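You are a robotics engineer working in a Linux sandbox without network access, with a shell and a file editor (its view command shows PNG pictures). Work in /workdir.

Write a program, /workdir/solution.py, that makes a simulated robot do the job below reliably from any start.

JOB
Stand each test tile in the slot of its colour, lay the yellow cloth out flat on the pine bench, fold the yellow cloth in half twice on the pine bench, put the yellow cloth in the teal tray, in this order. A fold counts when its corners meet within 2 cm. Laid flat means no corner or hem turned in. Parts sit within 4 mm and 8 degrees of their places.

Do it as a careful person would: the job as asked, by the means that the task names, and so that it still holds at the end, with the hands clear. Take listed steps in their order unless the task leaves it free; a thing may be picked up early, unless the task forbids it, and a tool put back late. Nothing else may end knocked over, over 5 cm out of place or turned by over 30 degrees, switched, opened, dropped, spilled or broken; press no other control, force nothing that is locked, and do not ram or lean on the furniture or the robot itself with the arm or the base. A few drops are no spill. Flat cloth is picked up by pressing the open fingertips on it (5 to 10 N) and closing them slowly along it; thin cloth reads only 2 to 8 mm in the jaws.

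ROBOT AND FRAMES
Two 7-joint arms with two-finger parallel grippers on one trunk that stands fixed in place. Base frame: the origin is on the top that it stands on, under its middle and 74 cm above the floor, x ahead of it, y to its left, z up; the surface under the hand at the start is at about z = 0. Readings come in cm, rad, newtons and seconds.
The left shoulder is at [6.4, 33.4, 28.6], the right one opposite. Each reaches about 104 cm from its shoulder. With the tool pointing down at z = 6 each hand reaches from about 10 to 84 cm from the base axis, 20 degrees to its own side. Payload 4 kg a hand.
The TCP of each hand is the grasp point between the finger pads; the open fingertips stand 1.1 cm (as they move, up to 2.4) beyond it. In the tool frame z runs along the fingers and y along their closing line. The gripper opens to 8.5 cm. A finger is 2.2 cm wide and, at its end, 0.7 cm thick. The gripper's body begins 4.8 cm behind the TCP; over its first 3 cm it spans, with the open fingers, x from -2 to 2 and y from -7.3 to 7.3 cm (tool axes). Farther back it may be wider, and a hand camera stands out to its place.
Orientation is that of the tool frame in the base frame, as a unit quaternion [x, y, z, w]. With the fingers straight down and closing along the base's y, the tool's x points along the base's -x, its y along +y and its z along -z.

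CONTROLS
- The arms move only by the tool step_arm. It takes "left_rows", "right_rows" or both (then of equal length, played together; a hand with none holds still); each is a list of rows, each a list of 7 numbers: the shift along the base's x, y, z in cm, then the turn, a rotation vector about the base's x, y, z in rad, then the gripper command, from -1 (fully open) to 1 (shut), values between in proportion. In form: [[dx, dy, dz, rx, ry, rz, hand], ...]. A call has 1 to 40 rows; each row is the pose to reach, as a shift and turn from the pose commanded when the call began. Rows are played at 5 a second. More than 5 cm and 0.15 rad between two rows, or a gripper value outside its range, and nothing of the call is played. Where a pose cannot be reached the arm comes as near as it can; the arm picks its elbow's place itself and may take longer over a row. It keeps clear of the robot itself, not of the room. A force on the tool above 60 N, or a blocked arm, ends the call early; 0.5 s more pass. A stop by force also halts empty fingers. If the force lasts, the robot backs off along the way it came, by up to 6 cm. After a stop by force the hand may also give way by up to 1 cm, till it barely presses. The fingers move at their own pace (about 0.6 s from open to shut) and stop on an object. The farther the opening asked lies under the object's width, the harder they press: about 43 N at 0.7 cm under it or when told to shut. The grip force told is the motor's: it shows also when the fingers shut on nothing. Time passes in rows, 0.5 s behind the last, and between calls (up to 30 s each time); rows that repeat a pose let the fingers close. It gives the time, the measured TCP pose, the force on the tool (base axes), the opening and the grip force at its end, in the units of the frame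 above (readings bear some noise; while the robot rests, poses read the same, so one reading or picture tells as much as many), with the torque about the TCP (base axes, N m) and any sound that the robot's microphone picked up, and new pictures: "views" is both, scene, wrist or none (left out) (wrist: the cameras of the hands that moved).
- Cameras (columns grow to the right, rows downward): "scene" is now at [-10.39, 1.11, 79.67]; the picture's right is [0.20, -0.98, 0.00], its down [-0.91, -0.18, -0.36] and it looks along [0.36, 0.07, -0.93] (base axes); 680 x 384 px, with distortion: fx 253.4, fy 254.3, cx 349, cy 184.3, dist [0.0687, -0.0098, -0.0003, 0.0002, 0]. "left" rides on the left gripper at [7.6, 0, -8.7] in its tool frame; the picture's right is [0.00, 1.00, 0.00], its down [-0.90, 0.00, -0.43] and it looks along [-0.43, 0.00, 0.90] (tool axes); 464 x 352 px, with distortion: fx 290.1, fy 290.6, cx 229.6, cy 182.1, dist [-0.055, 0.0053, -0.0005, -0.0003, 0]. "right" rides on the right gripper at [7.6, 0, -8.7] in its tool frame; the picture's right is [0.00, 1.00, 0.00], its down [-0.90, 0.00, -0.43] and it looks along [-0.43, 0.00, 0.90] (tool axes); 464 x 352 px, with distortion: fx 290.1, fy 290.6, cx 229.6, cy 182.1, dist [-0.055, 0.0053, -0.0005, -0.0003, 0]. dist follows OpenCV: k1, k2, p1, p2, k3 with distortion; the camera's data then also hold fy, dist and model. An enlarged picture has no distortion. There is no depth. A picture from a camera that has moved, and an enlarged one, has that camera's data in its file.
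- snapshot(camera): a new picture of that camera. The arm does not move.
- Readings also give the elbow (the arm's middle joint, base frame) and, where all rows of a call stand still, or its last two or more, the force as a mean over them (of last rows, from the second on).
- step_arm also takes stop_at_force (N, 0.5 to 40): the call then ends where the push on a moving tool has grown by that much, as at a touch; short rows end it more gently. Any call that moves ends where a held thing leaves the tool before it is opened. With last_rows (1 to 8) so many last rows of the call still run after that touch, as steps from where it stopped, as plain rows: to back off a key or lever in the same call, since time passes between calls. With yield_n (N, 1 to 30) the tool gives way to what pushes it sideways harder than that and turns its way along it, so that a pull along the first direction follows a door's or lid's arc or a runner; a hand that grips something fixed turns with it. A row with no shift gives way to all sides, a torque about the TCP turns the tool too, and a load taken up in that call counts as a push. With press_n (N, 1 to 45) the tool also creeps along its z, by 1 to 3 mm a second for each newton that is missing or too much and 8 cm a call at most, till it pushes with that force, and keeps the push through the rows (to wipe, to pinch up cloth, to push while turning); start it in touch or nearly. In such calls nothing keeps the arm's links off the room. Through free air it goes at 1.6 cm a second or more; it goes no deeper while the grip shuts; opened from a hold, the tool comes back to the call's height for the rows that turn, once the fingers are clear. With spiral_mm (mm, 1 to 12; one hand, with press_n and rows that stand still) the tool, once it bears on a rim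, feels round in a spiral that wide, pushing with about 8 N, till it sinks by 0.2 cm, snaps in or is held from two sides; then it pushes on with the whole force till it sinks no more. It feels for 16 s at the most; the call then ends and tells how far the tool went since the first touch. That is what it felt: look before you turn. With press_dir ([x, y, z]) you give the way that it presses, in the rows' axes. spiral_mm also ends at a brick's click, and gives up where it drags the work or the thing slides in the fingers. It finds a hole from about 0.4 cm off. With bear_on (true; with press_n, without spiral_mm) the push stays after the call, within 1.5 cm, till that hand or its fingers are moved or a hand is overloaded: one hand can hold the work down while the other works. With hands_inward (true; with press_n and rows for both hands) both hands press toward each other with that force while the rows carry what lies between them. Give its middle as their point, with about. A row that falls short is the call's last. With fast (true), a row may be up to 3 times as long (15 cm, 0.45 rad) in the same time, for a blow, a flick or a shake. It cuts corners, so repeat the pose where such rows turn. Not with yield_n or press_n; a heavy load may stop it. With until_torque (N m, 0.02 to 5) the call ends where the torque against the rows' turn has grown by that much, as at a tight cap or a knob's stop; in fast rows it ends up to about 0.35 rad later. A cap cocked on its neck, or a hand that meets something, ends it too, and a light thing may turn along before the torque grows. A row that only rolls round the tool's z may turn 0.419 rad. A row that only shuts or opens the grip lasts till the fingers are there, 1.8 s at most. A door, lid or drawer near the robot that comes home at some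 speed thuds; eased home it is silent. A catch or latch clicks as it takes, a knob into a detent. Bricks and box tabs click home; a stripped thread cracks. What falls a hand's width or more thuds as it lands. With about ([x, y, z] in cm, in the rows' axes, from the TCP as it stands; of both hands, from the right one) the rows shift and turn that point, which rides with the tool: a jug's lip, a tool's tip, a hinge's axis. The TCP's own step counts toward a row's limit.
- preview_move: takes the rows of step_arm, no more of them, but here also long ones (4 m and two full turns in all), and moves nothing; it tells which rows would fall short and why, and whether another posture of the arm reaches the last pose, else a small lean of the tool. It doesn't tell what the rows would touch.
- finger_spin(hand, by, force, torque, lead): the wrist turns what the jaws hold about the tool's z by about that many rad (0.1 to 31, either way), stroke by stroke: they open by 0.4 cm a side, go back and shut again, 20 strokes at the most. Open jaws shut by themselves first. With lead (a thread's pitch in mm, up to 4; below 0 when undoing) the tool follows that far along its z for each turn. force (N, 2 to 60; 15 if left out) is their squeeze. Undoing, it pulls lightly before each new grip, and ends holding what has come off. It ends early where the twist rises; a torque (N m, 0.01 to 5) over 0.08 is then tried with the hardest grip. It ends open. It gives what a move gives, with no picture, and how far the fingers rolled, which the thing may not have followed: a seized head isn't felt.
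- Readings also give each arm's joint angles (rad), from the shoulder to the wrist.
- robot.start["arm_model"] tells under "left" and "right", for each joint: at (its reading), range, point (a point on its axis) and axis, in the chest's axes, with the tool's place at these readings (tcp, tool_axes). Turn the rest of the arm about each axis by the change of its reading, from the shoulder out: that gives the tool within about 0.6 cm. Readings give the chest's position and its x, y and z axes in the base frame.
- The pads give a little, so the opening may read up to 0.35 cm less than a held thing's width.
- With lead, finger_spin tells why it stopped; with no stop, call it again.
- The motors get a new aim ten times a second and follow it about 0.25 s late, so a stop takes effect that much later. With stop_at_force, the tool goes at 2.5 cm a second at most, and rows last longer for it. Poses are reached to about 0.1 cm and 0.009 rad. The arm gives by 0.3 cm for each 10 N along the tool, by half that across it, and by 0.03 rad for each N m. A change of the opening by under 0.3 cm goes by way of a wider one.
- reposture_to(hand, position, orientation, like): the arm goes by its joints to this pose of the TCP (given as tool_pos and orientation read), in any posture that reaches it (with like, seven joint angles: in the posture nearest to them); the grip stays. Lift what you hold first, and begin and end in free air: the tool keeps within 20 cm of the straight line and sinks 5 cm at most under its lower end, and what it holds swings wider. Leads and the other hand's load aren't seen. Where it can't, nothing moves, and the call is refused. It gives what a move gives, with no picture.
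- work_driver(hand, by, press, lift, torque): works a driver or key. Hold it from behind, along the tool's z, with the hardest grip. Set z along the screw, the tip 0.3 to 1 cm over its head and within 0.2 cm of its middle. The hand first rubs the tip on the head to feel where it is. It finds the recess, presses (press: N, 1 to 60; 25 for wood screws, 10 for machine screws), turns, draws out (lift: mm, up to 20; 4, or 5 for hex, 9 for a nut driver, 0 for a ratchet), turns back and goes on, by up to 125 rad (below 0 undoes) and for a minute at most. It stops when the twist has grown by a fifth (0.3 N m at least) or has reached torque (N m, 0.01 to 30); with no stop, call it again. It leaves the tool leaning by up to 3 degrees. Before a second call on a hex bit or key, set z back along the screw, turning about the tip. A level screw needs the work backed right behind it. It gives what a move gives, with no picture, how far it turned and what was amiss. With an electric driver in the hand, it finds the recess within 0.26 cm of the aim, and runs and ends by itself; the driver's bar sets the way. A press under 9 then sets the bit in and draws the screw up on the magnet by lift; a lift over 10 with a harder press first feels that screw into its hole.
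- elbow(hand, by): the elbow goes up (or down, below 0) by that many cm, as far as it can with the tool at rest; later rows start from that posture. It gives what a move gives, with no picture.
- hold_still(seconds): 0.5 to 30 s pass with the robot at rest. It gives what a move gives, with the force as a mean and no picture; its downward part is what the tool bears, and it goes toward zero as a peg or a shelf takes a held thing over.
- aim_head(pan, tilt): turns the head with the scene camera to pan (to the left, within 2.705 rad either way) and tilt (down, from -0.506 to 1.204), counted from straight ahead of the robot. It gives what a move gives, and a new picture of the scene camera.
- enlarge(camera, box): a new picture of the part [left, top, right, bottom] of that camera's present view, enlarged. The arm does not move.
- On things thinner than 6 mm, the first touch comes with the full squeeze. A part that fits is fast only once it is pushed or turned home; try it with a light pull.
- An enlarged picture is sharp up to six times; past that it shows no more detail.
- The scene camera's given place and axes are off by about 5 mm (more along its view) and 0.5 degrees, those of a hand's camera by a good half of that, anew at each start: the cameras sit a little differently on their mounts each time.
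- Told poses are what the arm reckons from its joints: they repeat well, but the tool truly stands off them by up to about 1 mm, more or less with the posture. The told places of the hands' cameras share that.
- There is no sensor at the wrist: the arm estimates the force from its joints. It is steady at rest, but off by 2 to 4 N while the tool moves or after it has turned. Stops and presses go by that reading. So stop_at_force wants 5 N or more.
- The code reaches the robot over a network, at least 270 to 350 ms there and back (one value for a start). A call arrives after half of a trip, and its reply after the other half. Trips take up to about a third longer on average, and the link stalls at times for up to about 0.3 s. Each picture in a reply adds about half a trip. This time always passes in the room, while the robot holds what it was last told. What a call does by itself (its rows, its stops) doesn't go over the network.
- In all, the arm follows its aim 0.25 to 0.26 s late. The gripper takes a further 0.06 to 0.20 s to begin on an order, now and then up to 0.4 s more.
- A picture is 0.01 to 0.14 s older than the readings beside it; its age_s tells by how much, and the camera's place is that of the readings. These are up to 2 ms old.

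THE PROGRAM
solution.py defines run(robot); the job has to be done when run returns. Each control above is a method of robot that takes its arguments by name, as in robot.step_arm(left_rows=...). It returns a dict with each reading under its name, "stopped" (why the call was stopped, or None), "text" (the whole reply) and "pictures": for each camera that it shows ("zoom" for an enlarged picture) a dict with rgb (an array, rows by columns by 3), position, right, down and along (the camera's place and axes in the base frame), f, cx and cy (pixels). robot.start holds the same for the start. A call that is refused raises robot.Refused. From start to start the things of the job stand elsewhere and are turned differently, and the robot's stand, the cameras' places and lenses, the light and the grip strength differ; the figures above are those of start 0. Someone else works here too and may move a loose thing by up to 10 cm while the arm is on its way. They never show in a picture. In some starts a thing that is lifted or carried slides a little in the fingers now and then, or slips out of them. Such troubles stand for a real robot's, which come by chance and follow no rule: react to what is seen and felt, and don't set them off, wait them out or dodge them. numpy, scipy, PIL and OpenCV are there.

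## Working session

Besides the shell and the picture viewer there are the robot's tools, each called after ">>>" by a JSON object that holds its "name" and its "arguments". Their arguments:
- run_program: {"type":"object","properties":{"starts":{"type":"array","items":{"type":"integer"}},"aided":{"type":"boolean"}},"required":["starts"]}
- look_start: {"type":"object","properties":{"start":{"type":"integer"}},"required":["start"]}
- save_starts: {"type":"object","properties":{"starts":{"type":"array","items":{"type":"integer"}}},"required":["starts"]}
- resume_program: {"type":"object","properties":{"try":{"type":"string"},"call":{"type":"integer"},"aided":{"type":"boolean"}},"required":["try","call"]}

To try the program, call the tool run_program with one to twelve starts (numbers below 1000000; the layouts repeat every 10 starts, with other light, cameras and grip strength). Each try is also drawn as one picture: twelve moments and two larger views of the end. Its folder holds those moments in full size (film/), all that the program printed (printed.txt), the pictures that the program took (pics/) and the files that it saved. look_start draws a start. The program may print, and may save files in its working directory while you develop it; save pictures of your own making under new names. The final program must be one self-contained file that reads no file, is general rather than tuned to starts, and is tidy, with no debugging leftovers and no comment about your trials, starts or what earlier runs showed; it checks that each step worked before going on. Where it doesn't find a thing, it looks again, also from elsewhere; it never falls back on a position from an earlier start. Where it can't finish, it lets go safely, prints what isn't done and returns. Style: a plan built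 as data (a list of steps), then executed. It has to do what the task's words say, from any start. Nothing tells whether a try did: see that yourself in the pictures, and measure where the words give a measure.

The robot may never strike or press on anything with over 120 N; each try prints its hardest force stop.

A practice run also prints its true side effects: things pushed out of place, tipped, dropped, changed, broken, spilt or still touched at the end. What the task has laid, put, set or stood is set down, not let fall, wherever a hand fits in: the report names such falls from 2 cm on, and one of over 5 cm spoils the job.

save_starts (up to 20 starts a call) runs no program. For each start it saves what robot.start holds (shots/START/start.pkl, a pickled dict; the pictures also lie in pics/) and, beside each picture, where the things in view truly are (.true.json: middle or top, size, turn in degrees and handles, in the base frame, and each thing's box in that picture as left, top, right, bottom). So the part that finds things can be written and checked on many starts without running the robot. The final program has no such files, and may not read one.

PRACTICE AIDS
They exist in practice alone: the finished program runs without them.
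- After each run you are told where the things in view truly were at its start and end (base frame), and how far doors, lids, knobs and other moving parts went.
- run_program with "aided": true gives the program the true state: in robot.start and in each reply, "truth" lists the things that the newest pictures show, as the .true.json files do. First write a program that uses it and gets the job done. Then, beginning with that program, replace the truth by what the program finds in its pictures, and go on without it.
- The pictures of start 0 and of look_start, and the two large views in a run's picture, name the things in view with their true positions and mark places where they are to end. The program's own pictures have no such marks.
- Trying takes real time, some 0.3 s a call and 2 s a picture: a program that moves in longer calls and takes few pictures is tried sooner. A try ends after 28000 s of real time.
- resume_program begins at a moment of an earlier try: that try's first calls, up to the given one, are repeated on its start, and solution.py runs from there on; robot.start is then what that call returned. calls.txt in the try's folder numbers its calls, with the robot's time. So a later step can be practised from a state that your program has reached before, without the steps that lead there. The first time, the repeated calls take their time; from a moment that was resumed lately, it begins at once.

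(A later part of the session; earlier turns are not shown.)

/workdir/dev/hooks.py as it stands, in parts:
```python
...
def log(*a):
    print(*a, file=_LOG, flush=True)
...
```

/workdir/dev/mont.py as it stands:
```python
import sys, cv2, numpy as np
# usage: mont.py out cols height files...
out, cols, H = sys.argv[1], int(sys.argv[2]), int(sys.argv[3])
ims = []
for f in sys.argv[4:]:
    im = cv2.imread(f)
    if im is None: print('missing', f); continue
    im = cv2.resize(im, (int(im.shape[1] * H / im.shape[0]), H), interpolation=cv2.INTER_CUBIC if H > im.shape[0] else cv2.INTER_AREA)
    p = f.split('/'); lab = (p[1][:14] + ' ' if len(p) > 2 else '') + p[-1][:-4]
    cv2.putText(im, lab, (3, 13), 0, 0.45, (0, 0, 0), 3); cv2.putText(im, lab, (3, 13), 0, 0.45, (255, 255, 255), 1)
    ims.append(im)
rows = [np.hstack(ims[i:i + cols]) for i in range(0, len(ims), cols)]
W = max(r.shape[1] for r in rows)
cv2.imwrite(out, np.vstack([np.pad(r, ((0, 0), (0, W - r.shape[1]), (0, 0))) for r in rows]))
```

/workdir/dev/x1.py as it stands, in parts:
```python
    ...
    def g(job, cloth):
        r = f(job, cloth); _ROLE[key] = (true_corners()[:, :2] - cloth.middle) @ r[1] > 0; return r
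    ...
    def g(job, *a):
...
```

```bash
cd /workdir; cat src/50_job.py src/30_shape.py
```

```text
# ---------------------------------------------------------------- the bench

WORK_X, SURVEY_HEIGHT, HOVER_Z = 41.0, 54, 8.0
TRAY_HALF, TRAY_RIM_Z, LANE, FINGER_ROOM = 9.5, 2.5, 40, 4.0
THINGS = {'cloth': ('yellow', 0.2, 60), 'tray': ('teal', TRAY_RIM_Z, 120)}


class Job:
    """The robot and what it has learnt about the bench."""

    def __init__(self, robot):
        self.rig = Rig(robot)
        scene = self.rig.picture('scene')
        self.last_seen = {thing: glimpse(scene, colour, z) for thing, (colour, z, _) in THINGS.items()}
        self.tile_hints = [spot for colour in ('red', 'green') if (spot := glimpse(scene, colour, REST_Z)) is not None]
        self.rest = self.tiles_at = self.place = self.tray_home = None
        self.leeway = 0.0  # how much the test for lying flat has been eased

    def aside(self, hand, y):
        """A pose in which the hand leaves the bench round y to the other one."""
        side = OUTWARD[hand][1]
        p = pose([WORK_X + 2, side * max(side * y + 32, 12)], 22, self.rig.aim[hand][3], gap=4)
        easy = easy_yaw(hand, p)
        return eased(hand, altered(p, yaw=np.clip(p[3], easy - 1.6, easy + 1.6)))

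    def find(self, thing, yaws=None):
        """Look at a thing from above, and along the bench if it is not where it was last seen."""
        colour, z, least = THINGS[thing]
        spots = [self.last_seen[thing]] * (self.last_seen[thing] is not None)
        spots += [np.array([WORK_X - 5, y]) for y in (-25, 5, -55)]
        for spot in spots:
            for height in (SURVEY_HEIGHT, SURVEY_HEIGHT, SURVEY_HEIGHT + 6):
                spot = np.array([np.clip(spot[0], 34, 46), spot[1]])
                picture = self.rig.look(spot, height, yaws, self.aside('left', spot[1]))
                patch = Patch(picture, colour, spot, z)
                if patch.area < least:
                    break
                spot = self.last_seen[thing] = patch.middle
                if patch.whole:
                    return patch
        raise Trouble(f'the {thing} is not to be seen')

    def hover(self, grips, patch, slack):
        """Bring the hands over their grips; tell whether the thing still lies as it was seen."""
        goals = {hand: altered(grip, z=HOVER_Z + patch.z) for hand, grip in grips.items()}
        for hand in set(HANDS) - set(grips):
            goals[hand] = self.aside(hand, grips[OTHER[hand]][1])
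        self.rig.unwind('right', eased('right', altered(goals['right'], z=TRAVEL_Z + 5)))
        return (self.rig.travel(goals, hold=1, views='wrist')
                and all(patch.unmoved(self.rig.picture(hand), slack) for hand in grips))

    def hindrance(self, p):
        """Zero where a low hand keeps off the things to the left of the free lane and off the tray's rim."""
        if self.place is None:
            return 0.0
        balls, radii = p[:3] + rotation(p).apply(HAND_BALLS[:, :3]), HAND_BALLS[:, 3]
        overhang = (balls[:, 1] + radii - self.place[1] - LANE / 2)[balls[:, 2] - radii < 12].max(initial=0)
        fingers = p[:2] + np.outer([1, -1], across(toward(p[3])) * (p[6] / 2 + 0.5))
        off_rim = np.abs(np.abs(fingers - self.last_seen['tray']).max(1) - TRAY_HALF).min()
        return 0.3 * overhang + 15 * max(0, 2.2 - off_rim) * (p[2] < TRAY_RIM_Z)

    def let_go(self, hands, gap=4.0):
        aims = {hand: altered(self.rig.aim[hand], gap=max(gap, self.rig.aim[hand][6])) for hand in hands}
        self.rig.move({hand: [p, p, p, altered(p, z=max(p[2], HOVER_Z + 2))] for hand, p in aims.items()},
                      despite_loss=True)


def slide_tray(job, tray, goal):
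    """Take the tray by its rim and slide it until its middle is at the goal."""
    rig = job.rig
    for side in (1, 1, -1, -1):
        middle, axis, _ = tray.rectangle()
        if length(goal - middle) < 1:
            return
        grip = pose(middle + side * across(axis) * (TRAY_HALF - 0.2), 1.0, heading(axis) + PI, gap=3.4)
        if job.hover({'right': grip}, tray, 2.0) and rig.move({'right': grip}, step=2.5):
            rig.move({'right': altered(grip, gap=0)}, hold=2)
            if rig.gap('right') > 0.1:
                end = pose(goal + [0, side * (TRAY_HALF - 0.2)], grip[2])
                arrived = rig.move({'right': end}, step=2.2)
                job.last_seen['tray'] = goal + rig.aim['right'][:2] - end[:2]
                if arrived and rig.gap('right') > 0.1:
                    return job.let_go(['right'], 2.5)
        job.let_go(['right'], 2.5)
        tray = job.find('tray')
    raise Trouble('the tray does not slide')


def make_room(job):
    """Slide the tray to the right until the cloth has room beside it."""
    tray = job.find('tray', [PI])
    home = tray.rectangle()[0]
    others = Patch(tray.picture, 'blue', tray.origin + tray.HALF, 1.0)
    taken = cv2.morphologyEx(np.uint8(others.raw & others.seen), cv2.MORPH_OPEN, disc(4))
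    taken[cv2.dilate(tray.mask, disc(12)) > 0] = 0
    taken = others.origin + np.argwhere(taken)[:, ::-1] * others.CELL
    taken = taken[np.abs(taken[:, 0] - WORK_X) < SIDE / 2]
    if job.rest is not None:
        taken = np.vstack([taken, job.rest.footprint(2.5)])
    high = taken[taken[:, 1] > home[1], 1].min(initial=home[1] + LANE - TRAY_HALF)
    low = taken[taken[:, 1] < home[1], 1].max(initial=-np.inf)
    parked = min(home[1], max(high - LANE - TRAY_HALF, low + TRAY_HALF + 1.5))
    job.place, job.tray_home = np.array([WORK_X, (high + parked + TRAY_HALF) / 2]), home
    slide_tray(job, tray, np.array([home[0], parked]))


def return_tray(job):
    """Slide the tray back to its place, in line with the folded cloth and a finger's room beyond it."""
    packet = job.find('cloth')
    goal = np.array([packet.outline[:, 0].max() + FINGER_ROOM + 1 + TRAY_HALF, packet.middle[1]])
    slide_tray(job, job.find('tray'), np.clip(goal, job.tray_home - [1, 2.5], job.tray_home + [3.3, 2.5]))


# ---------------------------------------------------------------- the cloth's outline

SIDE = 27.6


def stretch(cloth, index, start, end):
    """The outline from start to end, in cm along it from its point of this index."""
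    steps = np.arange(start / cloth.CELL, end / cloth.CELL, np.sign(end - start)).astype(int)
    return cloth.outline[(index + steps) % len(cloth.outline)]


def line_through(points):
    """Middle, direction and roughness of a run of points."""
    middle = points.mean(0)
    way = np.linalg.svd(points - middle, full_matrices=False)[2][0]
    return middle, way * np.sign(way @ (points[-1] - points[0])), float(np.std((points - middle) @ across(way)))


class Landmark:
    """A point of the outline, the lines that leave it, and how like a true corner it looks."""

    def __init__(self, cloth, index):
        self.index, self.at = index % len(cloth.outline), cloth.outline[index % len(cloth.outline)]
        a, self.forward, rough_a = line_through(stretch(cloth, index, 0.8, 5))
        b, self.backward, rough_b = line_through(stretch(cloth, index, -0.8, -5))
        angle = (heading(self.backward) - heading(self.forward)) % (2 * PI)
        if 0.8 < angle < 2.2:
            meeting = a + self.forward * np.linalg.solve(np.c_[self.forward, -self.backward], b - a)[0]
            self.at = meeting if length(meeting - self.at) < 0.9 else self.at
        inside = [self.at + u * self.forward + v * self.backward
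                  for u, v in itertools.product(np.arange(0.7, 5, 0.5), repeat=2) if u + v < 6.5]
        square = np.exp(-((angle - PI / 2) / 0.33) ** 2 - (max(rough_a, rough_b) / 0.25) ** 2)
        smooth = np.exp(-(cloth.unevenness(inside) / 0.07) ** 2)
        self.trueness = max(square * (0.55 + 0.45 * smooth), np.interp(angle, [1.1, 2.0], [0.4, 0]))


def corners_of(cloth):
    outline, reach = cloth.outline, int(2 / cloth.CELL)
    ahead, behind = np.roll(outline, -reach, 0) - outline, outline - np.roll(outline, reach, 0)
    turn = wrap(np.arctan2(ahead[:, 1], ahead[:, 0]) - np.arctan2(behind[:, 1], behind[:, 0]))
    sharpest = np.max([np.roll(turn, shift) for shift in range(-reach, reach + 1)], 0)
    return [Landmark(cloth, index) for index in np.flatnonzero((turn == sharpest) & (turn > 0.5))]


def flank_end(cloth, corner, sign):
    """Where the outline stops running straight on from a corner."""
    flank = stretch(cloth, corner.index, 0, sign * SIDE)
    count = 10
    while count < len(flank) and np.abs((flank[:count] - flank[0]) @ across(unit(flank[count] - flank[0]))).max() < 0.7:
        count += 2
    return Landmark(cloth, corner.index + sign * (count - 10))


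def straightness(cloth, start, end):
    """Near one where the outline runs straight from start to end, else near zero."""
    run = (end.index - start.index) % len(cloth.outline) * cloth.CELL
    inward = (stretch(cloth, start.index, 0, run) - start.at) @ across(unit(end.at - start.at))
    return np.exp(-(inward.min() / 2) ** 2 - (inward.max() / 3) ** 2)


def pairs_of(cloth, doubtful):
    """Pairs of places to hold, best first, as (merit, straightness, one, other); a whole hem is best."""
    corners = corners_of(cloth)
    pairs = list(itertools.combinations(corners, 2))
    pairs += [(corner, flank_end(cloth, corner, sign)) for corner in corners for sign in (1, -1)]
    rated = []
    for a, b in pairs:
        span, trueness = length(b.at - a.at), np.sort([a.trueness, b.trueness])
        if span > 14:
            straight = max(straightness(cloth, a, b), straightness(cloth, b, a))
            hem = straight * np.interp(span, [14, 22, 26, SIDE + 0.8, SIDE + 2], [0.3, 0.55, 1, 1, 0])
            merit = trueness @ [0.6, 1] + hem * (0.3 + trueness[1]) + 0.5 * min(span, 24) / 24
            merit -= 0.25 * sum(length(end.at - spot) < 6 for spot in doubtful for end in (a, b))
            rated.append((merit, straight, a, b))
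    return sorted(rated, key=lambda pair: -pair[0])


class Quadrangle:
    """The outline as four straight edges: where they meet, and how far the cloth falls short of that."""

    def __init__(self, cloth):
        outline, angle = cloth.outline, heading(cloth.rectangle()[1])
        ends = np.array([(outline @ toward(angle + PI / 4 + k * PI / 2)).argmax() for k in range(4)])
        runs = np.maximum((np.roll(ends, -1) - ends) % len(outline), 10) * cloth.CELL
        edges = [line_through(stretch(cloth, end, 0.12 * run, 0.88 * run)) for end, run in zip(ends, runs)]
        self.tips, self.ways = outline[ends], [edge[1] for edge in edges]
        self.corners = np.array([a + u * np.linalg.lstsq(np.c_[u, -v], b - a, rcond=None)[0][0]
                                 for (a, u, _), (b, v, _) in zip(edges[-1:] + edges[:-1], edges)])
        self.sides = np.linalg.norm(self.tips - np.roll(self.tips, 1, 0), axis=1)
        self.lacks = cdist(self.corners, outline).min(1)
        self.bluntness, self.waviness = self.lacks.max(), max(edge[2] for edge in edges)

    def off_square(self):
        """How far the worst tip lies from its place in the whole cloth's square."""
        tips = ((self.tips - self.tips.mean(0)) @ [1, 1j]) * (-1j) ** np.arange(4)
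        return np.abs(tips - tips.sum() / abs(tips.sum()) * SIDE / np.sqrt(2)).max()

    def edge(self, way):
        """The middle of the edge that faces this way, and the way inward from it."""
        ends = (self.corners + self.tips) / 2
        k = ((ends + np.roll(ends, 1, 0)) @ way).argmax()
        return (ends[k] + ends[k - 1]) / 2, across(unit(self.tips[k] - self.tips[k - 1]))


def blunt_corner(cloth, shape):
    k = shape.lacks.argmax()
    index = np.linalg.norm(cloth.outline - shape.corners[k], axis=1).argmin()
    middle, way, _ = line_through(stretch(cloth, index, -1.2, 1.2))
    return middle, unit(shape.ways[k - 1] - shape.ways[k] - across(way)), shape.bluntness


def tuck_of(cloth, doubtful):
    """Where a corner or hem seems turned in, as (place, way outward, depth of the flap); or None."""
    shape, found = Quadrangle(cloth), []
    if shape.waviness < 0.3 and shape.bluntness > (0.9 if cloth.area > 0.945 * SIDE ** 2 else 1.7):
        return blunt_corner(cloth, shape)
    for k, edge in itertools.product(range(4), range(2)):
        along = shape.ways[k] if edge else -across(shape.ways[k - 1])
        local = (cloth.outline - shape.corners[k]) @ np.c_[along, across(along)]
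        inside = np.minimum(local, SIDE - local)
        lack = gaussian_filter1d(inside.min(1), 3, mode='wrap')
        index = (lack - 0.04 * inside.max(1)).argmax()
        middle, way, _ = line_through(stretch(cloth, index, -1.8, 1.8))
        fit = (np.exp(-(lack / 0.3) ** 2).sum() - (lack < -0.9).sum()) * cloth.CELL
        if lack[index] > 1.4:
            found.append((fit - 25 * sum(length(middle - spot) < 12 for spot in doubtful), middle, -across(way), lack[index]))
    fit, *tuck = max(found, key=lambda tuck: tuck[0], default=(0,))
    if fit > SIDE:
        return tuck
    return blunt_corner(cloth, shape) if shape.bluntness > 2.2 else None


def lies_flat(cloth, slack):
    shape = Quadrangle(cloth)
    return max(shape.off_square(), shape.bluntness / 0.9, shape.waviness / 0.25, (1 - cloth.area / SIDE ** 2) / 0.03) < 1 + slack


def has_shape(cloth, sizes, slack):
    shape = Quadrangle(cloth)
    spare = np.sort(shape.sides) - np.repeat(sizes, 2)
    return max(spare.max() / 0.5, -spare.min() / 2.3, shape.bluntness / 1.5, shape.waviness / 0.29) < 1 + slack
```

```bash
cd /workdir; cat > dev/t32.py <<'E'
import re,sys,glob
for f in sorted(sum((glob.glob('runs/%s_*'%a) for a in sys.argv[1:]),[])):
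    L=open(f+'/log.txt').read().split('\n'); n=0; g=None; gaps=[]; cl=''
    for i,l in enumerate(L):
        if l.startswith('RES fold1'): gaps=[]
        if 'pinch_layers/raise_ridge' in l: gaps.append(re.findall(r' g([\d.]+)',l)[1])
        if l.startswith('== cloth'): cl=l
        if l.startswith('RES fold2') and 'spread' in l and gaps:
            st=[x for x in L[i:] if x.startswith('RES stow') and 'spread' in x]
            fail='FAILED' in L[i-1]
            print(f[-2:],gaps,'REJ' if fail else 'acc',re.search(r'spread \S+',l).group(),l[l.index('[['):],'|',cl.split()[2],re.search(r'\[[^\]]*\] misfit \[[^\]]*\]',cl).group(),'| stow',re.search(r'spread \S+',st[0]).group() if st and not fail else '')
E
python3 dev/t32.py 044 045 046; grep -n "def draw_patch" -A22 dev/draw.py; ls runs/046_start84 | head -40
```

```text
60 ['0.40', '0.40'] acc spread 0.7 [[0.4, 0.2, 0.1], [0.0, -0.1, 0.1], [-0.3, 0.1, 0.1], [-0.2, -0.1, 0.3]] | 14 [14.2 14.2] misfit [0.63 0.09] | stow spread 0.5
62 ['0.27'] acc spread 1.4 [[0.7, -0.4, 0.1], [-0.4, 0.5, 0.1], [-0.1, 0.2, 0.3], [-0.3, -0.2, 0.4]] | 13 [14.6 14.2] misfit [0.48 0.05] | stow spread 0.5
63 ['0.41'] acc spread 1.8 [[0.4, -0.3, 0.1], [-0.0, -0.2, 0.1], [-0.5, 0.5, 0.1], [0.2, -0.1, 1.7]] | 14 [14.2 14.2] misfit [0.5  0.08] | stow spread 2.0
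64 ['0.33'] REJ spread 1.6 [[1.0, -0.0, 0.1], [-0.5, 0.0, 0.1], [-0.5, 0.5, 0.2], [0.1, -0.5, 0.2]] | 23 [27.9 14.2] misfit [0.47 0.06] | stow 
65 ['0.19', '0.28'] REJ spread 1.9 [[0.4, 0.1, 0.1], [-0.5, 0.4, 0.1], [-0.9, -0.1, 0.2], [0.9, -0.5, 0.4]] | 13 [14.9 14.4] misfit [0.72 0.09] | stow 
66 ['0.32'] acc spread 1.4 [[0.4, -0.1, 0.1], [-0.6, 0.5, 0.1], [-0.5, -0.2, 0.7], [0.6, -0.1, 0.5]] | 13 [15. 14.] misfit [0.71 0.11] | stow spread 2.9
67 ['0.21', '0.21', '0.28'] acc spread 1.8 [[1.0, 0.0, 0.1], [-0.5, 0.1, 0.1], [-0.3, 0.0, 0.1], [-0.2, -0.1, 1.5]] | 15 [14.2 14.2] misfit [0.63 0.11] | stow spread 1.5
69 ['0.32'] acc spread 1.4 [[1.0, 0.3, 0.1], [-0.4, 0.1, 0.1], [-0.4, 0.0, 0.2], [-0.1, -0.4, 0.3]] | 13 [14.3 14.2] misfit [0.37 0.06] | stow spread 1.0
70 ['0.34'] acc spread 1.1 [[0.6, -0.1, 0.1], [-0.2, -0.1, 0.2], [-0.5, -0.0, 0.2], [0.1, 0.4, 0.4]] | 24 [14.5 14.4] misfit [0.63 0.06] | stow spread 0.7
72 ['0.29', '0.31'] REJ spread 2.4 [[0.8, -0.9, 0.1], [-0.4, -0.2, 0.8], [-0.8, 0.3, 0.7], [0.3, 0.9, 1.6]] | 19 [14.5 14.8] misfit [1.24 0.14] | stow 
72 ['0.21', '0.21', '0.21', '0.29'] REJ spread 3.5 [[1.8, -0.8, 0.9], [-1.3, 0.7, 0.4], [-1.2, 0.9, 1.5], [0.6, -0.8, 1.2]] | 31 [15.4 14.3] misfit [1.61 0.12] | stow 
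73 ['0.22', '0.07', '0.25', '1.37', '1.37', '1.37', '1.33'] REJ spread 27.1 [[9.8, -8.1, 0.7], [10.7, -8.7, 0.4], [-10.3, 8.4, 0.1], [-10.2, 8.4, 0.2]] | 23 [27.8 14. ] misfit [0.74 0.1 ] | stow 
74 ['0.36'] acc spread 1.3 [[0.7, -0.1, 0.1], [-0.3, -0.1, 0.1], [-0.6, 0.1, 0.1], [0.1, 0.1, 0.4]] | 25 [14.2 13.8] misfit [0.48 0.05] | stow spread 0.8
75 ['0.21', '0.27', '0.32'] REJ spread 2.2 [[0.4, -0.5, 0.1], [0.1, -1.1, 0.1], [-0.3, 0.9, 1.0], [-0.0, 0.7, 0.9]] | 16 [14.5 15.5] misfit [1.56 0.16] | stow 
75 ['0.27'] acc spread 1.2 [[0.6, -0.1, 0.1], [-0.2, -0.0, 0.1], [-0.1, -0.0, 0.6], [-0.1, 0.2, 1.0]] | 31 [14.4 14.2] misfit [0.55 0.06] | stow spread 1.2
78 ['0.20', '0.29'] acc spread 2.2 [[1.1, -0.8, 0.2], [-0.9, 0.3, 0.1], [-0.8, 0.1, 0.5], [0.6, 0.2, 0.6]] | 12 [14.7 14.7] misfit [1.05 0.1 ] | stow spread 2.2
78 ['0.55', '0.32'] REJ spread 2.1 [[0.7, -0.9, 0.2], [-0.4, -0.6, 0.5], [-0.3, 0.9, 0.7], [0.0, 0.7, 0.7]] | 35 [27.5 14. ] misfit [0.57 0.12] | stow 
79 ['0.24', '1.17', '0.29'] REJ spread 3.0 [[0.2, 0.1, 0.1], [0.1, -0.2, 0.2], [-1.2, 1.1, 0.5], [0.8, -1.0, 0.6]] | 16 [14.9 14.7] misfit [1.8  0.14] | stow 
80 ['0.22', '0.22', '0.29'] acc spread 1.7 [[1.1, -0.1, 0.1], [-0.4, 0.1, 0.1], [-0.6, 0.1, 0.2], [-0.2, 0.1, 0.7]] | 17 [14.2 14.1] misfit [0.43 0.05] | stow spread 0.9
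81 ['0.20', '0.20', '0.20', '0.32'] acc spread 2.0 [[0.5, -0.2, 0.1], [-0.2, -0.3, 0.1], [-0.0, 0.5, 1.5], [-0.2, 0.1, 1.9]] | 22 [14.2 14.2] misfit [0.41 0.08] | stow spread 1.4
83 ['0.24'] REJ spread 24.9 [[8.9, -8.4, 0.7], [9.4, -8.0, 0.7], [-9.3, 7.8, 0.1], [-9.1, 8.5, 0.1]] | 18 [25.8 14.1] misfit [0.66 0.31] | stow 
83 ['1.12'] REJ spread 25.8 [[10.0, -8.0, 1.3], [10.1, -8.0, 0.1], [-8.7, 9.6, 0.1], [-11.3, 6.5, 0.1]] | 26 [27.7 15. ] misfit [1.87 0.29] | stow 
84 ['0.20', '0.29'] acc spread 2.8 [[1.6, -0.7, 0.2], [-0.8, 0.9, 0.1], [-0.8, 0.0, 0.2], [-0.1, -0.3, 0.8]] | 18 [14.8 14.2] misfit [0.62 0.08] | stow spread 2.0
85 ['0.21', '0.36'] acc spread 1.4 [[0.9, 0.2, 0.1], [-0.0, -0.1, 0.1], [-0.5, 0.0, 0.1], [-0.2, -0.1, 0.9]] | 17 [14.2 14.2] misfit [0.41 0.08] | stow spread 1.0
87 ['0.21', '0.27'] acc spread 2.0 [[0.6, -0.2, 0.1], [-0.5, 0.1, 0.4], [-0.5, -0.1, 0.5], [0.3, 0.2, 2.0]] | 23 [14.4 14. ] misfit [0.53 0.08] | stow spread 1.7
88 ['0.31'] acc spread 1.7 [[1.0, -0.2, 0.1], [-0.4, 0.1, 0.1], [-0.6, 0.3, 0.1], [-0.1, -0.1, 0.5]] | 21 [14.5 14.1] misfit [0.45 0.09] | stow spread 0.9
89 ['0.27'] acc spread 1.4 [[0.4, -0.1, 0.1], [-0.2, 0.1, 0.1], [-0.3, 0.1, 0.1], [0.1, -0.2, 1.4]] | 13 [14.4 14.3] misfit [0.41 0.05] | stow spread 1.5
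90 ['0.21', '0.21', '0.24'] REJ spread 2.6 [[0.7, -0.6, 0.1], [-0.6, 0.1, 0.1], [-0.9, 1.2, 0.2], [0.7, -0.7, 1.1]] | 22 [15.4 14.2] misfit [1.64 0.07] | stow 
92 ['0.28'] acc spread 1.2 [[0.4, 0.0, 0.1], [-0.5, 0.2, 0.6], [-0.3, -0.3, 0.7], [0.4, 0.1, 1.3]] | 20 [14.4 14.2] misfit [0.75 0.09] | stow spread 1.3
93 ['0.32'] acc spread 0.8 [[0.4, 0.2, 0.1], [-0.2, -0.2, 0.1], [-0.1, 0.0, 0.2], [-0.0, -0.1, 0.7]] | 13 [14.2 14.4] misfit [0.53 0.08] | stow spread 0.8
94 ['0.20'] REJ spread 24.5 [[8.5, -8.0, 0.2], [9.0, -8.4, 0.2], [-8.7, 8.1, 0.1], [-8.9, 8.3, 0.7]] | 13 [27.4 14.6] misfit [1.02 0.19] | stow 
95 ['0.19', '0.19'] REJ spread 27.5 [[9.4, -7.8, 0.7], [10.9, -9.1, 0.4], [-10.1, 8.7, 0.1], [-10.1, 8.2, 0.1]] | 26 [27.6 14.1] misfit [0.6  0.17] | stow 
1:def draw_patch(pic, cloth, doubtful=(), true=None, half=25):
2-    c = cloth.middle; res = 0.125
3-    X, Y = np.meshgrid(np.arange(c[0] + half, c[0] - half, -res), np.arange(c[1] + half, c[1] - half, -res), indexing='ij')
4-    uv = project(pic, np.dstack([X, Y, np.full_like(X, 0.2)])).astype(np.float32)
5-    im = np.ascontiguousarray(cv2.remap(pic['rgb'], uv[..., 0], uv[..., 1], cv2.INTER_CUBIC)[..., ::-1])
6-    px = lambda p: (int(round((c[1] + half - p[1]) / res)), int(round((c[0] + half - p[0]) / res)))
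7-    for p in cloth.outline[::4]: im[min(max(px(p)[1], 0), len(im) - 1), min(max(px(p)[0], 0), len(im) - 1)] = (255, 0, 0)
8-    for k in corners_of(cloth):
9-        cv2.putText(im, '%.1f' % k.trueness, px(k.at), 0, 0.4, (255, 255, 255), 1)
10-    for i, (m, _, a, b) in enumerate(pairs_of(cloth, doubtful)[:2]):
11-        cv2.line(im, px(a.at), px(b.at), (0, 0, 255) if i == 0 else (255, 128, 0), 1); cv2.putText(im, '%.2f' % m, px((a.at + b.at) / 2), 0, 0.45, (0, 0, 255), 1)
12-    for i, p in enumerate(true if true is not None else []): cv2.circle(im, px(p), 4, (0, 160, 0), 1)
13-    r = cloth.rectangle()
14-    cv2.putText(im, 'A%.2f %.1fx%.1f mis %.1f %.1f %s' % (cloth.area / SIDE ** 2, *r[2], Quadrangle(cloth).bluntness, Quadrangle(cloth).waviness, '' if cloth.whole else 'CUT'), (3, len(im) - 5), 0, 0.5, (255, 255, 255), 1)
15-    return im
c01.png
c02.png
c03.png
c04.png
c05.png
c06.png
c07.png
c08.png
c09.png
c10.png
c11.png
c12.png
c13.png
c14.png
c15.png
c16.png
c17.png
c18.png
c19.png
c20.png
c21.png
calls.txt
film
film.png
log.txt
pics
printed.txt
solution.py
```

```bash
cd /workdir; python3 dev/mont.py tmp/m.png 4 400 runs/046_start91/c09.png runs/046_start91/c10.png runs/046_start91/c12.png runs/046_start91/c23.png runs/046_start86/c13.png runs/046_start86/c14.png runs/046_start86/c16.png runs/046_start86/c23.png; grep "^== cloth" runs/046_start91/log.txt | sed -n 8,23p | cut -c1-190;  grep "^== cloth" runs/046_start86/log.txt | sed -n 13,23p | cut -c1-190; for f in runs/04[456]_*/log.txt; do grep -B30 "^RES stow.*spread" $f | grep "^== cloth" | tail -1 | cut -c1-80; done
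```

```text
== cloth 8 t 256.2 [ 45.5 -27.8] [15.7 33.8] misfit [1.96 1.02] open 0.46 sides [27.4, 17.2, 24.7, 15.6] diag 34.3 12.4 z [0.1, 0.1, 0.4, 0.1]
== cloth 9 t 290.3 [ 30.9 -26.7] [27.9 27.1] misfit [1.49 0.74] open 0.87 sides [26.6, 21.7, 27.1, 27.2] diag 37.5 34.9 z [0.1, 0.1, 0.3, 0.5]
== cloth 10 t 309.5 [ 27.9 -26.7] [28.2 27.7] misfit [0.58 0.18] open 0.98 sides [27.0, 26.9, 27.2, 27.2] diag 39.0 37.6 z [0.1, 0.1, 0.7, 0.6]
== cloth 11 t 329.9 [ 35.6 -27.2] [27.5 28.2] misfit [0.44 0.14] open 0.98 sides [26.5, 27.1, 27.5, 27.4] diag 39.0 37.7 z [0.1, 0.1, 0.3, 0.6]
== cloth 12 t 349.9 [ 32.5 -27.8] [28.1 27.8] misfit [0.47 0.17] open 0.96 sides [26.9, 26.8, 26.8, 27.5] diag 39.3 37.1 z [0.1, 0.2, 0.4, 0.6]
== cloth 13 t 373.1 [ 40.5 -28.5] [27.6 28.2] misfit [0.56 0.13] open 0.99 sides [26.4, 27.3, 27.5, 27.4] diag 39.3 37.4 z [0.1, 0.2, 0.3, 0.6]
== cloth 14 t 399.8 [ 40.5 -28.5] [28.2 27.7] misfit [1.72 0.19] open 0.98 sides [25.2, 26.7, 27.2, 27.4] diag 39.3 36.0 z [0.1, 0.1, 0.3, 0.6]
== cloth 15 t 415.3 [ 34.3 -29.6] [27.6 28.3] misfit [0.89 0.15] open 0.97 sides [26.6, 27.0, 26.8, 27.5] diag 39.4 36.9 z [0.1, 0.1, 0.3, 0.6]
== cloth 16 t 437.1 [ 34.2 -29.5] [27.9 28.1] misfit [0.9  0.18] open 0.97 sides [26.6, 27.0, 26.5, 27.6] diag 39.4 36.8 z [0.1, 0.1, 0.3, 0.7]
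== cloth 17 t 455.7 [ 34.3 -29.6] [28.1 27.8] misfit [0.97 0.14] open 0.97 sides [26.6, 27.1, 26.5, 27.6] diag 39.4 36.8 z [0.1, 0.1, 0.3, 0.7]
== cloth 18 t 475.3 [ 30.8 -29.2] [28.1 27.8] misfit [0.77 0.15] open 0.97 sides [26.6, 26.9, 26.8, 27.6] diag 39.4 36.9 z [0.1, 0.1, 0.4, 0.7]
== cloth 19 t 498.2 [ 38.7 -28.3] [27.8 28.1] misfit [0.78 0.1 ] open 0.99 sides [26.2, 27.3, 27.4, 27.5] diag 39.3 37.3 z [0.1, 0.1, 0.3, 0.6]
== cloth 20 t 518.6 [ 34.9 -29.1] [28. 28.] misfit [0.87 0.14] open 0.99 sides [26.8, 27.2, 26.8, 27.6] diag 39.4 37.2 z [0.1, 0.1, 0.4, 0.6]
== cloth 21 t 538.6 [ 34.9 -29.1] [28.1 27.8] misfit [0.86 0.14] open 0.99 sides [26.8, 27.2, 26.9, 27.3] diag 39.4 37.0 z [0.1, 0.1, 0.4, 0.9]
== cloth 22 t 562.2 [ 41.1 -28.3] [28.1 27.9] misfit [0.9  0.13] open 0.98 sides [26.3, 27.2, 27.3, 27.4] diag 39.3 37.2 z [0.1, 0.1, 0.3, 0.8]
== cloth 23 t 583.4 [ 34.7 -29.3] [27.6 28.3] misfit [0.83 0.15] open 0.99 sides [26.8, 27.1, 26.7, 27.5] diag 39.3 37.1 z [0.1, 0.1, 0.3, 0.9]
== cloth 13 t 423.6 [ 41.6 -13.1] [27.3 25.2] misfit [3.28 0.79] open 0.68 sides [24.7, 24.4, 18.7, 14.5] diag 32.9 20.7 z [0.1, 1.2, 0.1, 0.1]
== cloth 14 t 458.3 [ 32.3 -14.8] [27.1 27.7] misfit [0.86 0.86] open 0.90 sides [25.5, 23.7, 27.0, 26.6] diag 37.2 35.4 z [0.9, 1.4, 0.1, 0.1]
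== cloth 15 t 474.0 [ 29.2 -14.4] [27.7 28.1] misfit [0.94 0.1 ] open 0.98 sides [26.3, 26.2, 27.3, 26.3] diag 38.5 36.5 z [0.6, 1.3, 0.1, 0.1]
== cloth 16 t 493.0 [ 36.8 -13.3] [27.6 28.3] misfit [0.9  0.09] open 0.98 sides [26.5, 25.8, 27.5, 27.3] diag 39.0 36.7 z [0.4, 1.3, 0.1, 0.1]
== cloth 17 t 509.4 [ 33.8 -13.8] [27.9 28. ] misfit [0.98 0.1 ] open 0.99 sides [26.4, 26.4, 27.6, 26.8] diag 39.1 36.6 z [0.4, 0.9, 0.1, 0.1]
== cloth 18 t 528.7 [ 40.7 -13.1] [27.8 28. ] misfit [1.06 0.12] open 0.97 sides [26.5, 25.9, 27.7, 27.3] diag 39.2 36.7 z [0.4, 0.9, 0.1, 0.1]
== cloth 19 t 546.4 [ 40.9 -13.2] [27.7 28.3] misfit [1.13 0.08] open 0.97 sides [26.5, 25.9, 27.7, 27.2] diag 39.2 36.6 z [0.4, 1.3, 0.1, 0.1]
== cloth 20 t 561.9 [ 34.8 -14. ] [28.2 27.9] misfit [1.1  0.09] open 0.99 sides [26.5, 26.3, 27.6, 26.7] diag 39.2 36.5 z [0.4, 1.0, 0.1, 0.1]
== cloth 21 t 578.4 [ 34.8 -13.9] [28.1 28. ] misfit [1.13 0.08] open 0.98 sides [26.4, 26.3, 27.6, 26.7] diag 39.2 36.5 z [0.4, 1.1, 0.1, 0.1]
== cloth 22 t 593.3 [ 34.6 -14.2] [27.6 28.3] misfit [1.59 0.08] open 0.98 sides [26.2, 25.7, 27.5, 27.0] diag 39.2 36.0 z [0.4, 1.3, 0.1, 0.1]
== cloth 23 t 607.2 [ 31.9 -14.7] [27.6 27.8] misfit [1.41 0.08] open 0.98 sides [26.3, 25.8, 27.7, 26.8] diag 39.2 36.0 z [0.3, 1.3, 0.1, 0.1]
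== cloth 17 t 451.7 [ 47.1 -16.7] [13.8 14. ] misfit [0.56 0.06] open 0.25 sides
== cloth 16 t 382.1 [ 46.9 -17.9] [14.  13.7] misfit [0.45 0.1 ] open 0.27 sides
== cloth 17 t 439.7 [ 47.  -14.8] [13.9 13.8] misfit [0.43 0.06] open 0.26 sides
== cloth 17 t 409.2 [ 48.1 -17.9] [14.2 13.8] misfit [0.57 0.08] open 0.26 sides
== cloth 18 t 439.4 [ 47.1 -17.4] [14.2 13.6] misfit [0.38 0.07] open 0.26 sides
== cloth 16 t 383.8 [ 47.  -18.4] [14.3 13.8] misfit [0.38 0.05] open 0.27 sides
== cloth 26 t 583.6 [ 26.  -16.7] [14.4 14.2] misfit [0.55 0.07] open 0.27 sides
== cloth 28 t 782.4 [ 47.7 -32.9] [14.  13.9] misfit [0.5 0.1] open 0.26 sides [
== cloth 34 t 928.6 [ 47.3 -18. ] [14.1 13.9] misfit [0.63 0.08] open 0.27 sides
== cloth 15 t 449.1 [ 47.7 -34. ] [15.  14.2] misfit [1.03 0.08] open 0.28 sides
== cloth 20 t 534.0 [ 47. -17.] [14.  13.8] misfit [0.42 0.07] open 0.26 sides [
== cloth 25 t 722.9 [ 46.8 -30.1] [13.9 13.8] misfit [0.4  0.07] open 0.26 sides
== cloth 21 t 537.3 [ 47.9 -33.5] [14.5 14.3] misfit [0.68 0.1 ] open 0.27 sides
== cloth 20 t 474.6 [ 47.6 -19. ] [14.  13.8] misfit [0.37 0.12] open 0.27 sides
== cloth 25 t 613.4 [ 26.3 -17.4] [14.2 14. ] misfit [0.57 0.07] open 0.27 sides
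== cloth 24 t 579.5 [ 47.3 -35.3] [14.2 13.8] misfit [0.47 0.06] open 0.27 sides
== cloth 16 t 334.5 [ 47.6 -18.1] [14.3 14. ] misfit [0.42 0.09] open 0.27 sides
== cloth 23 t 530.1 [ 46.9 -18.3] [13.8 14. ] misfit [0.57 0.09] open 0.26 sides
== cloth 16 t 366.9 [ 47.4 -14.3] [14.  13.9] misfit [0.42 0.08] open 0.27 sides
```

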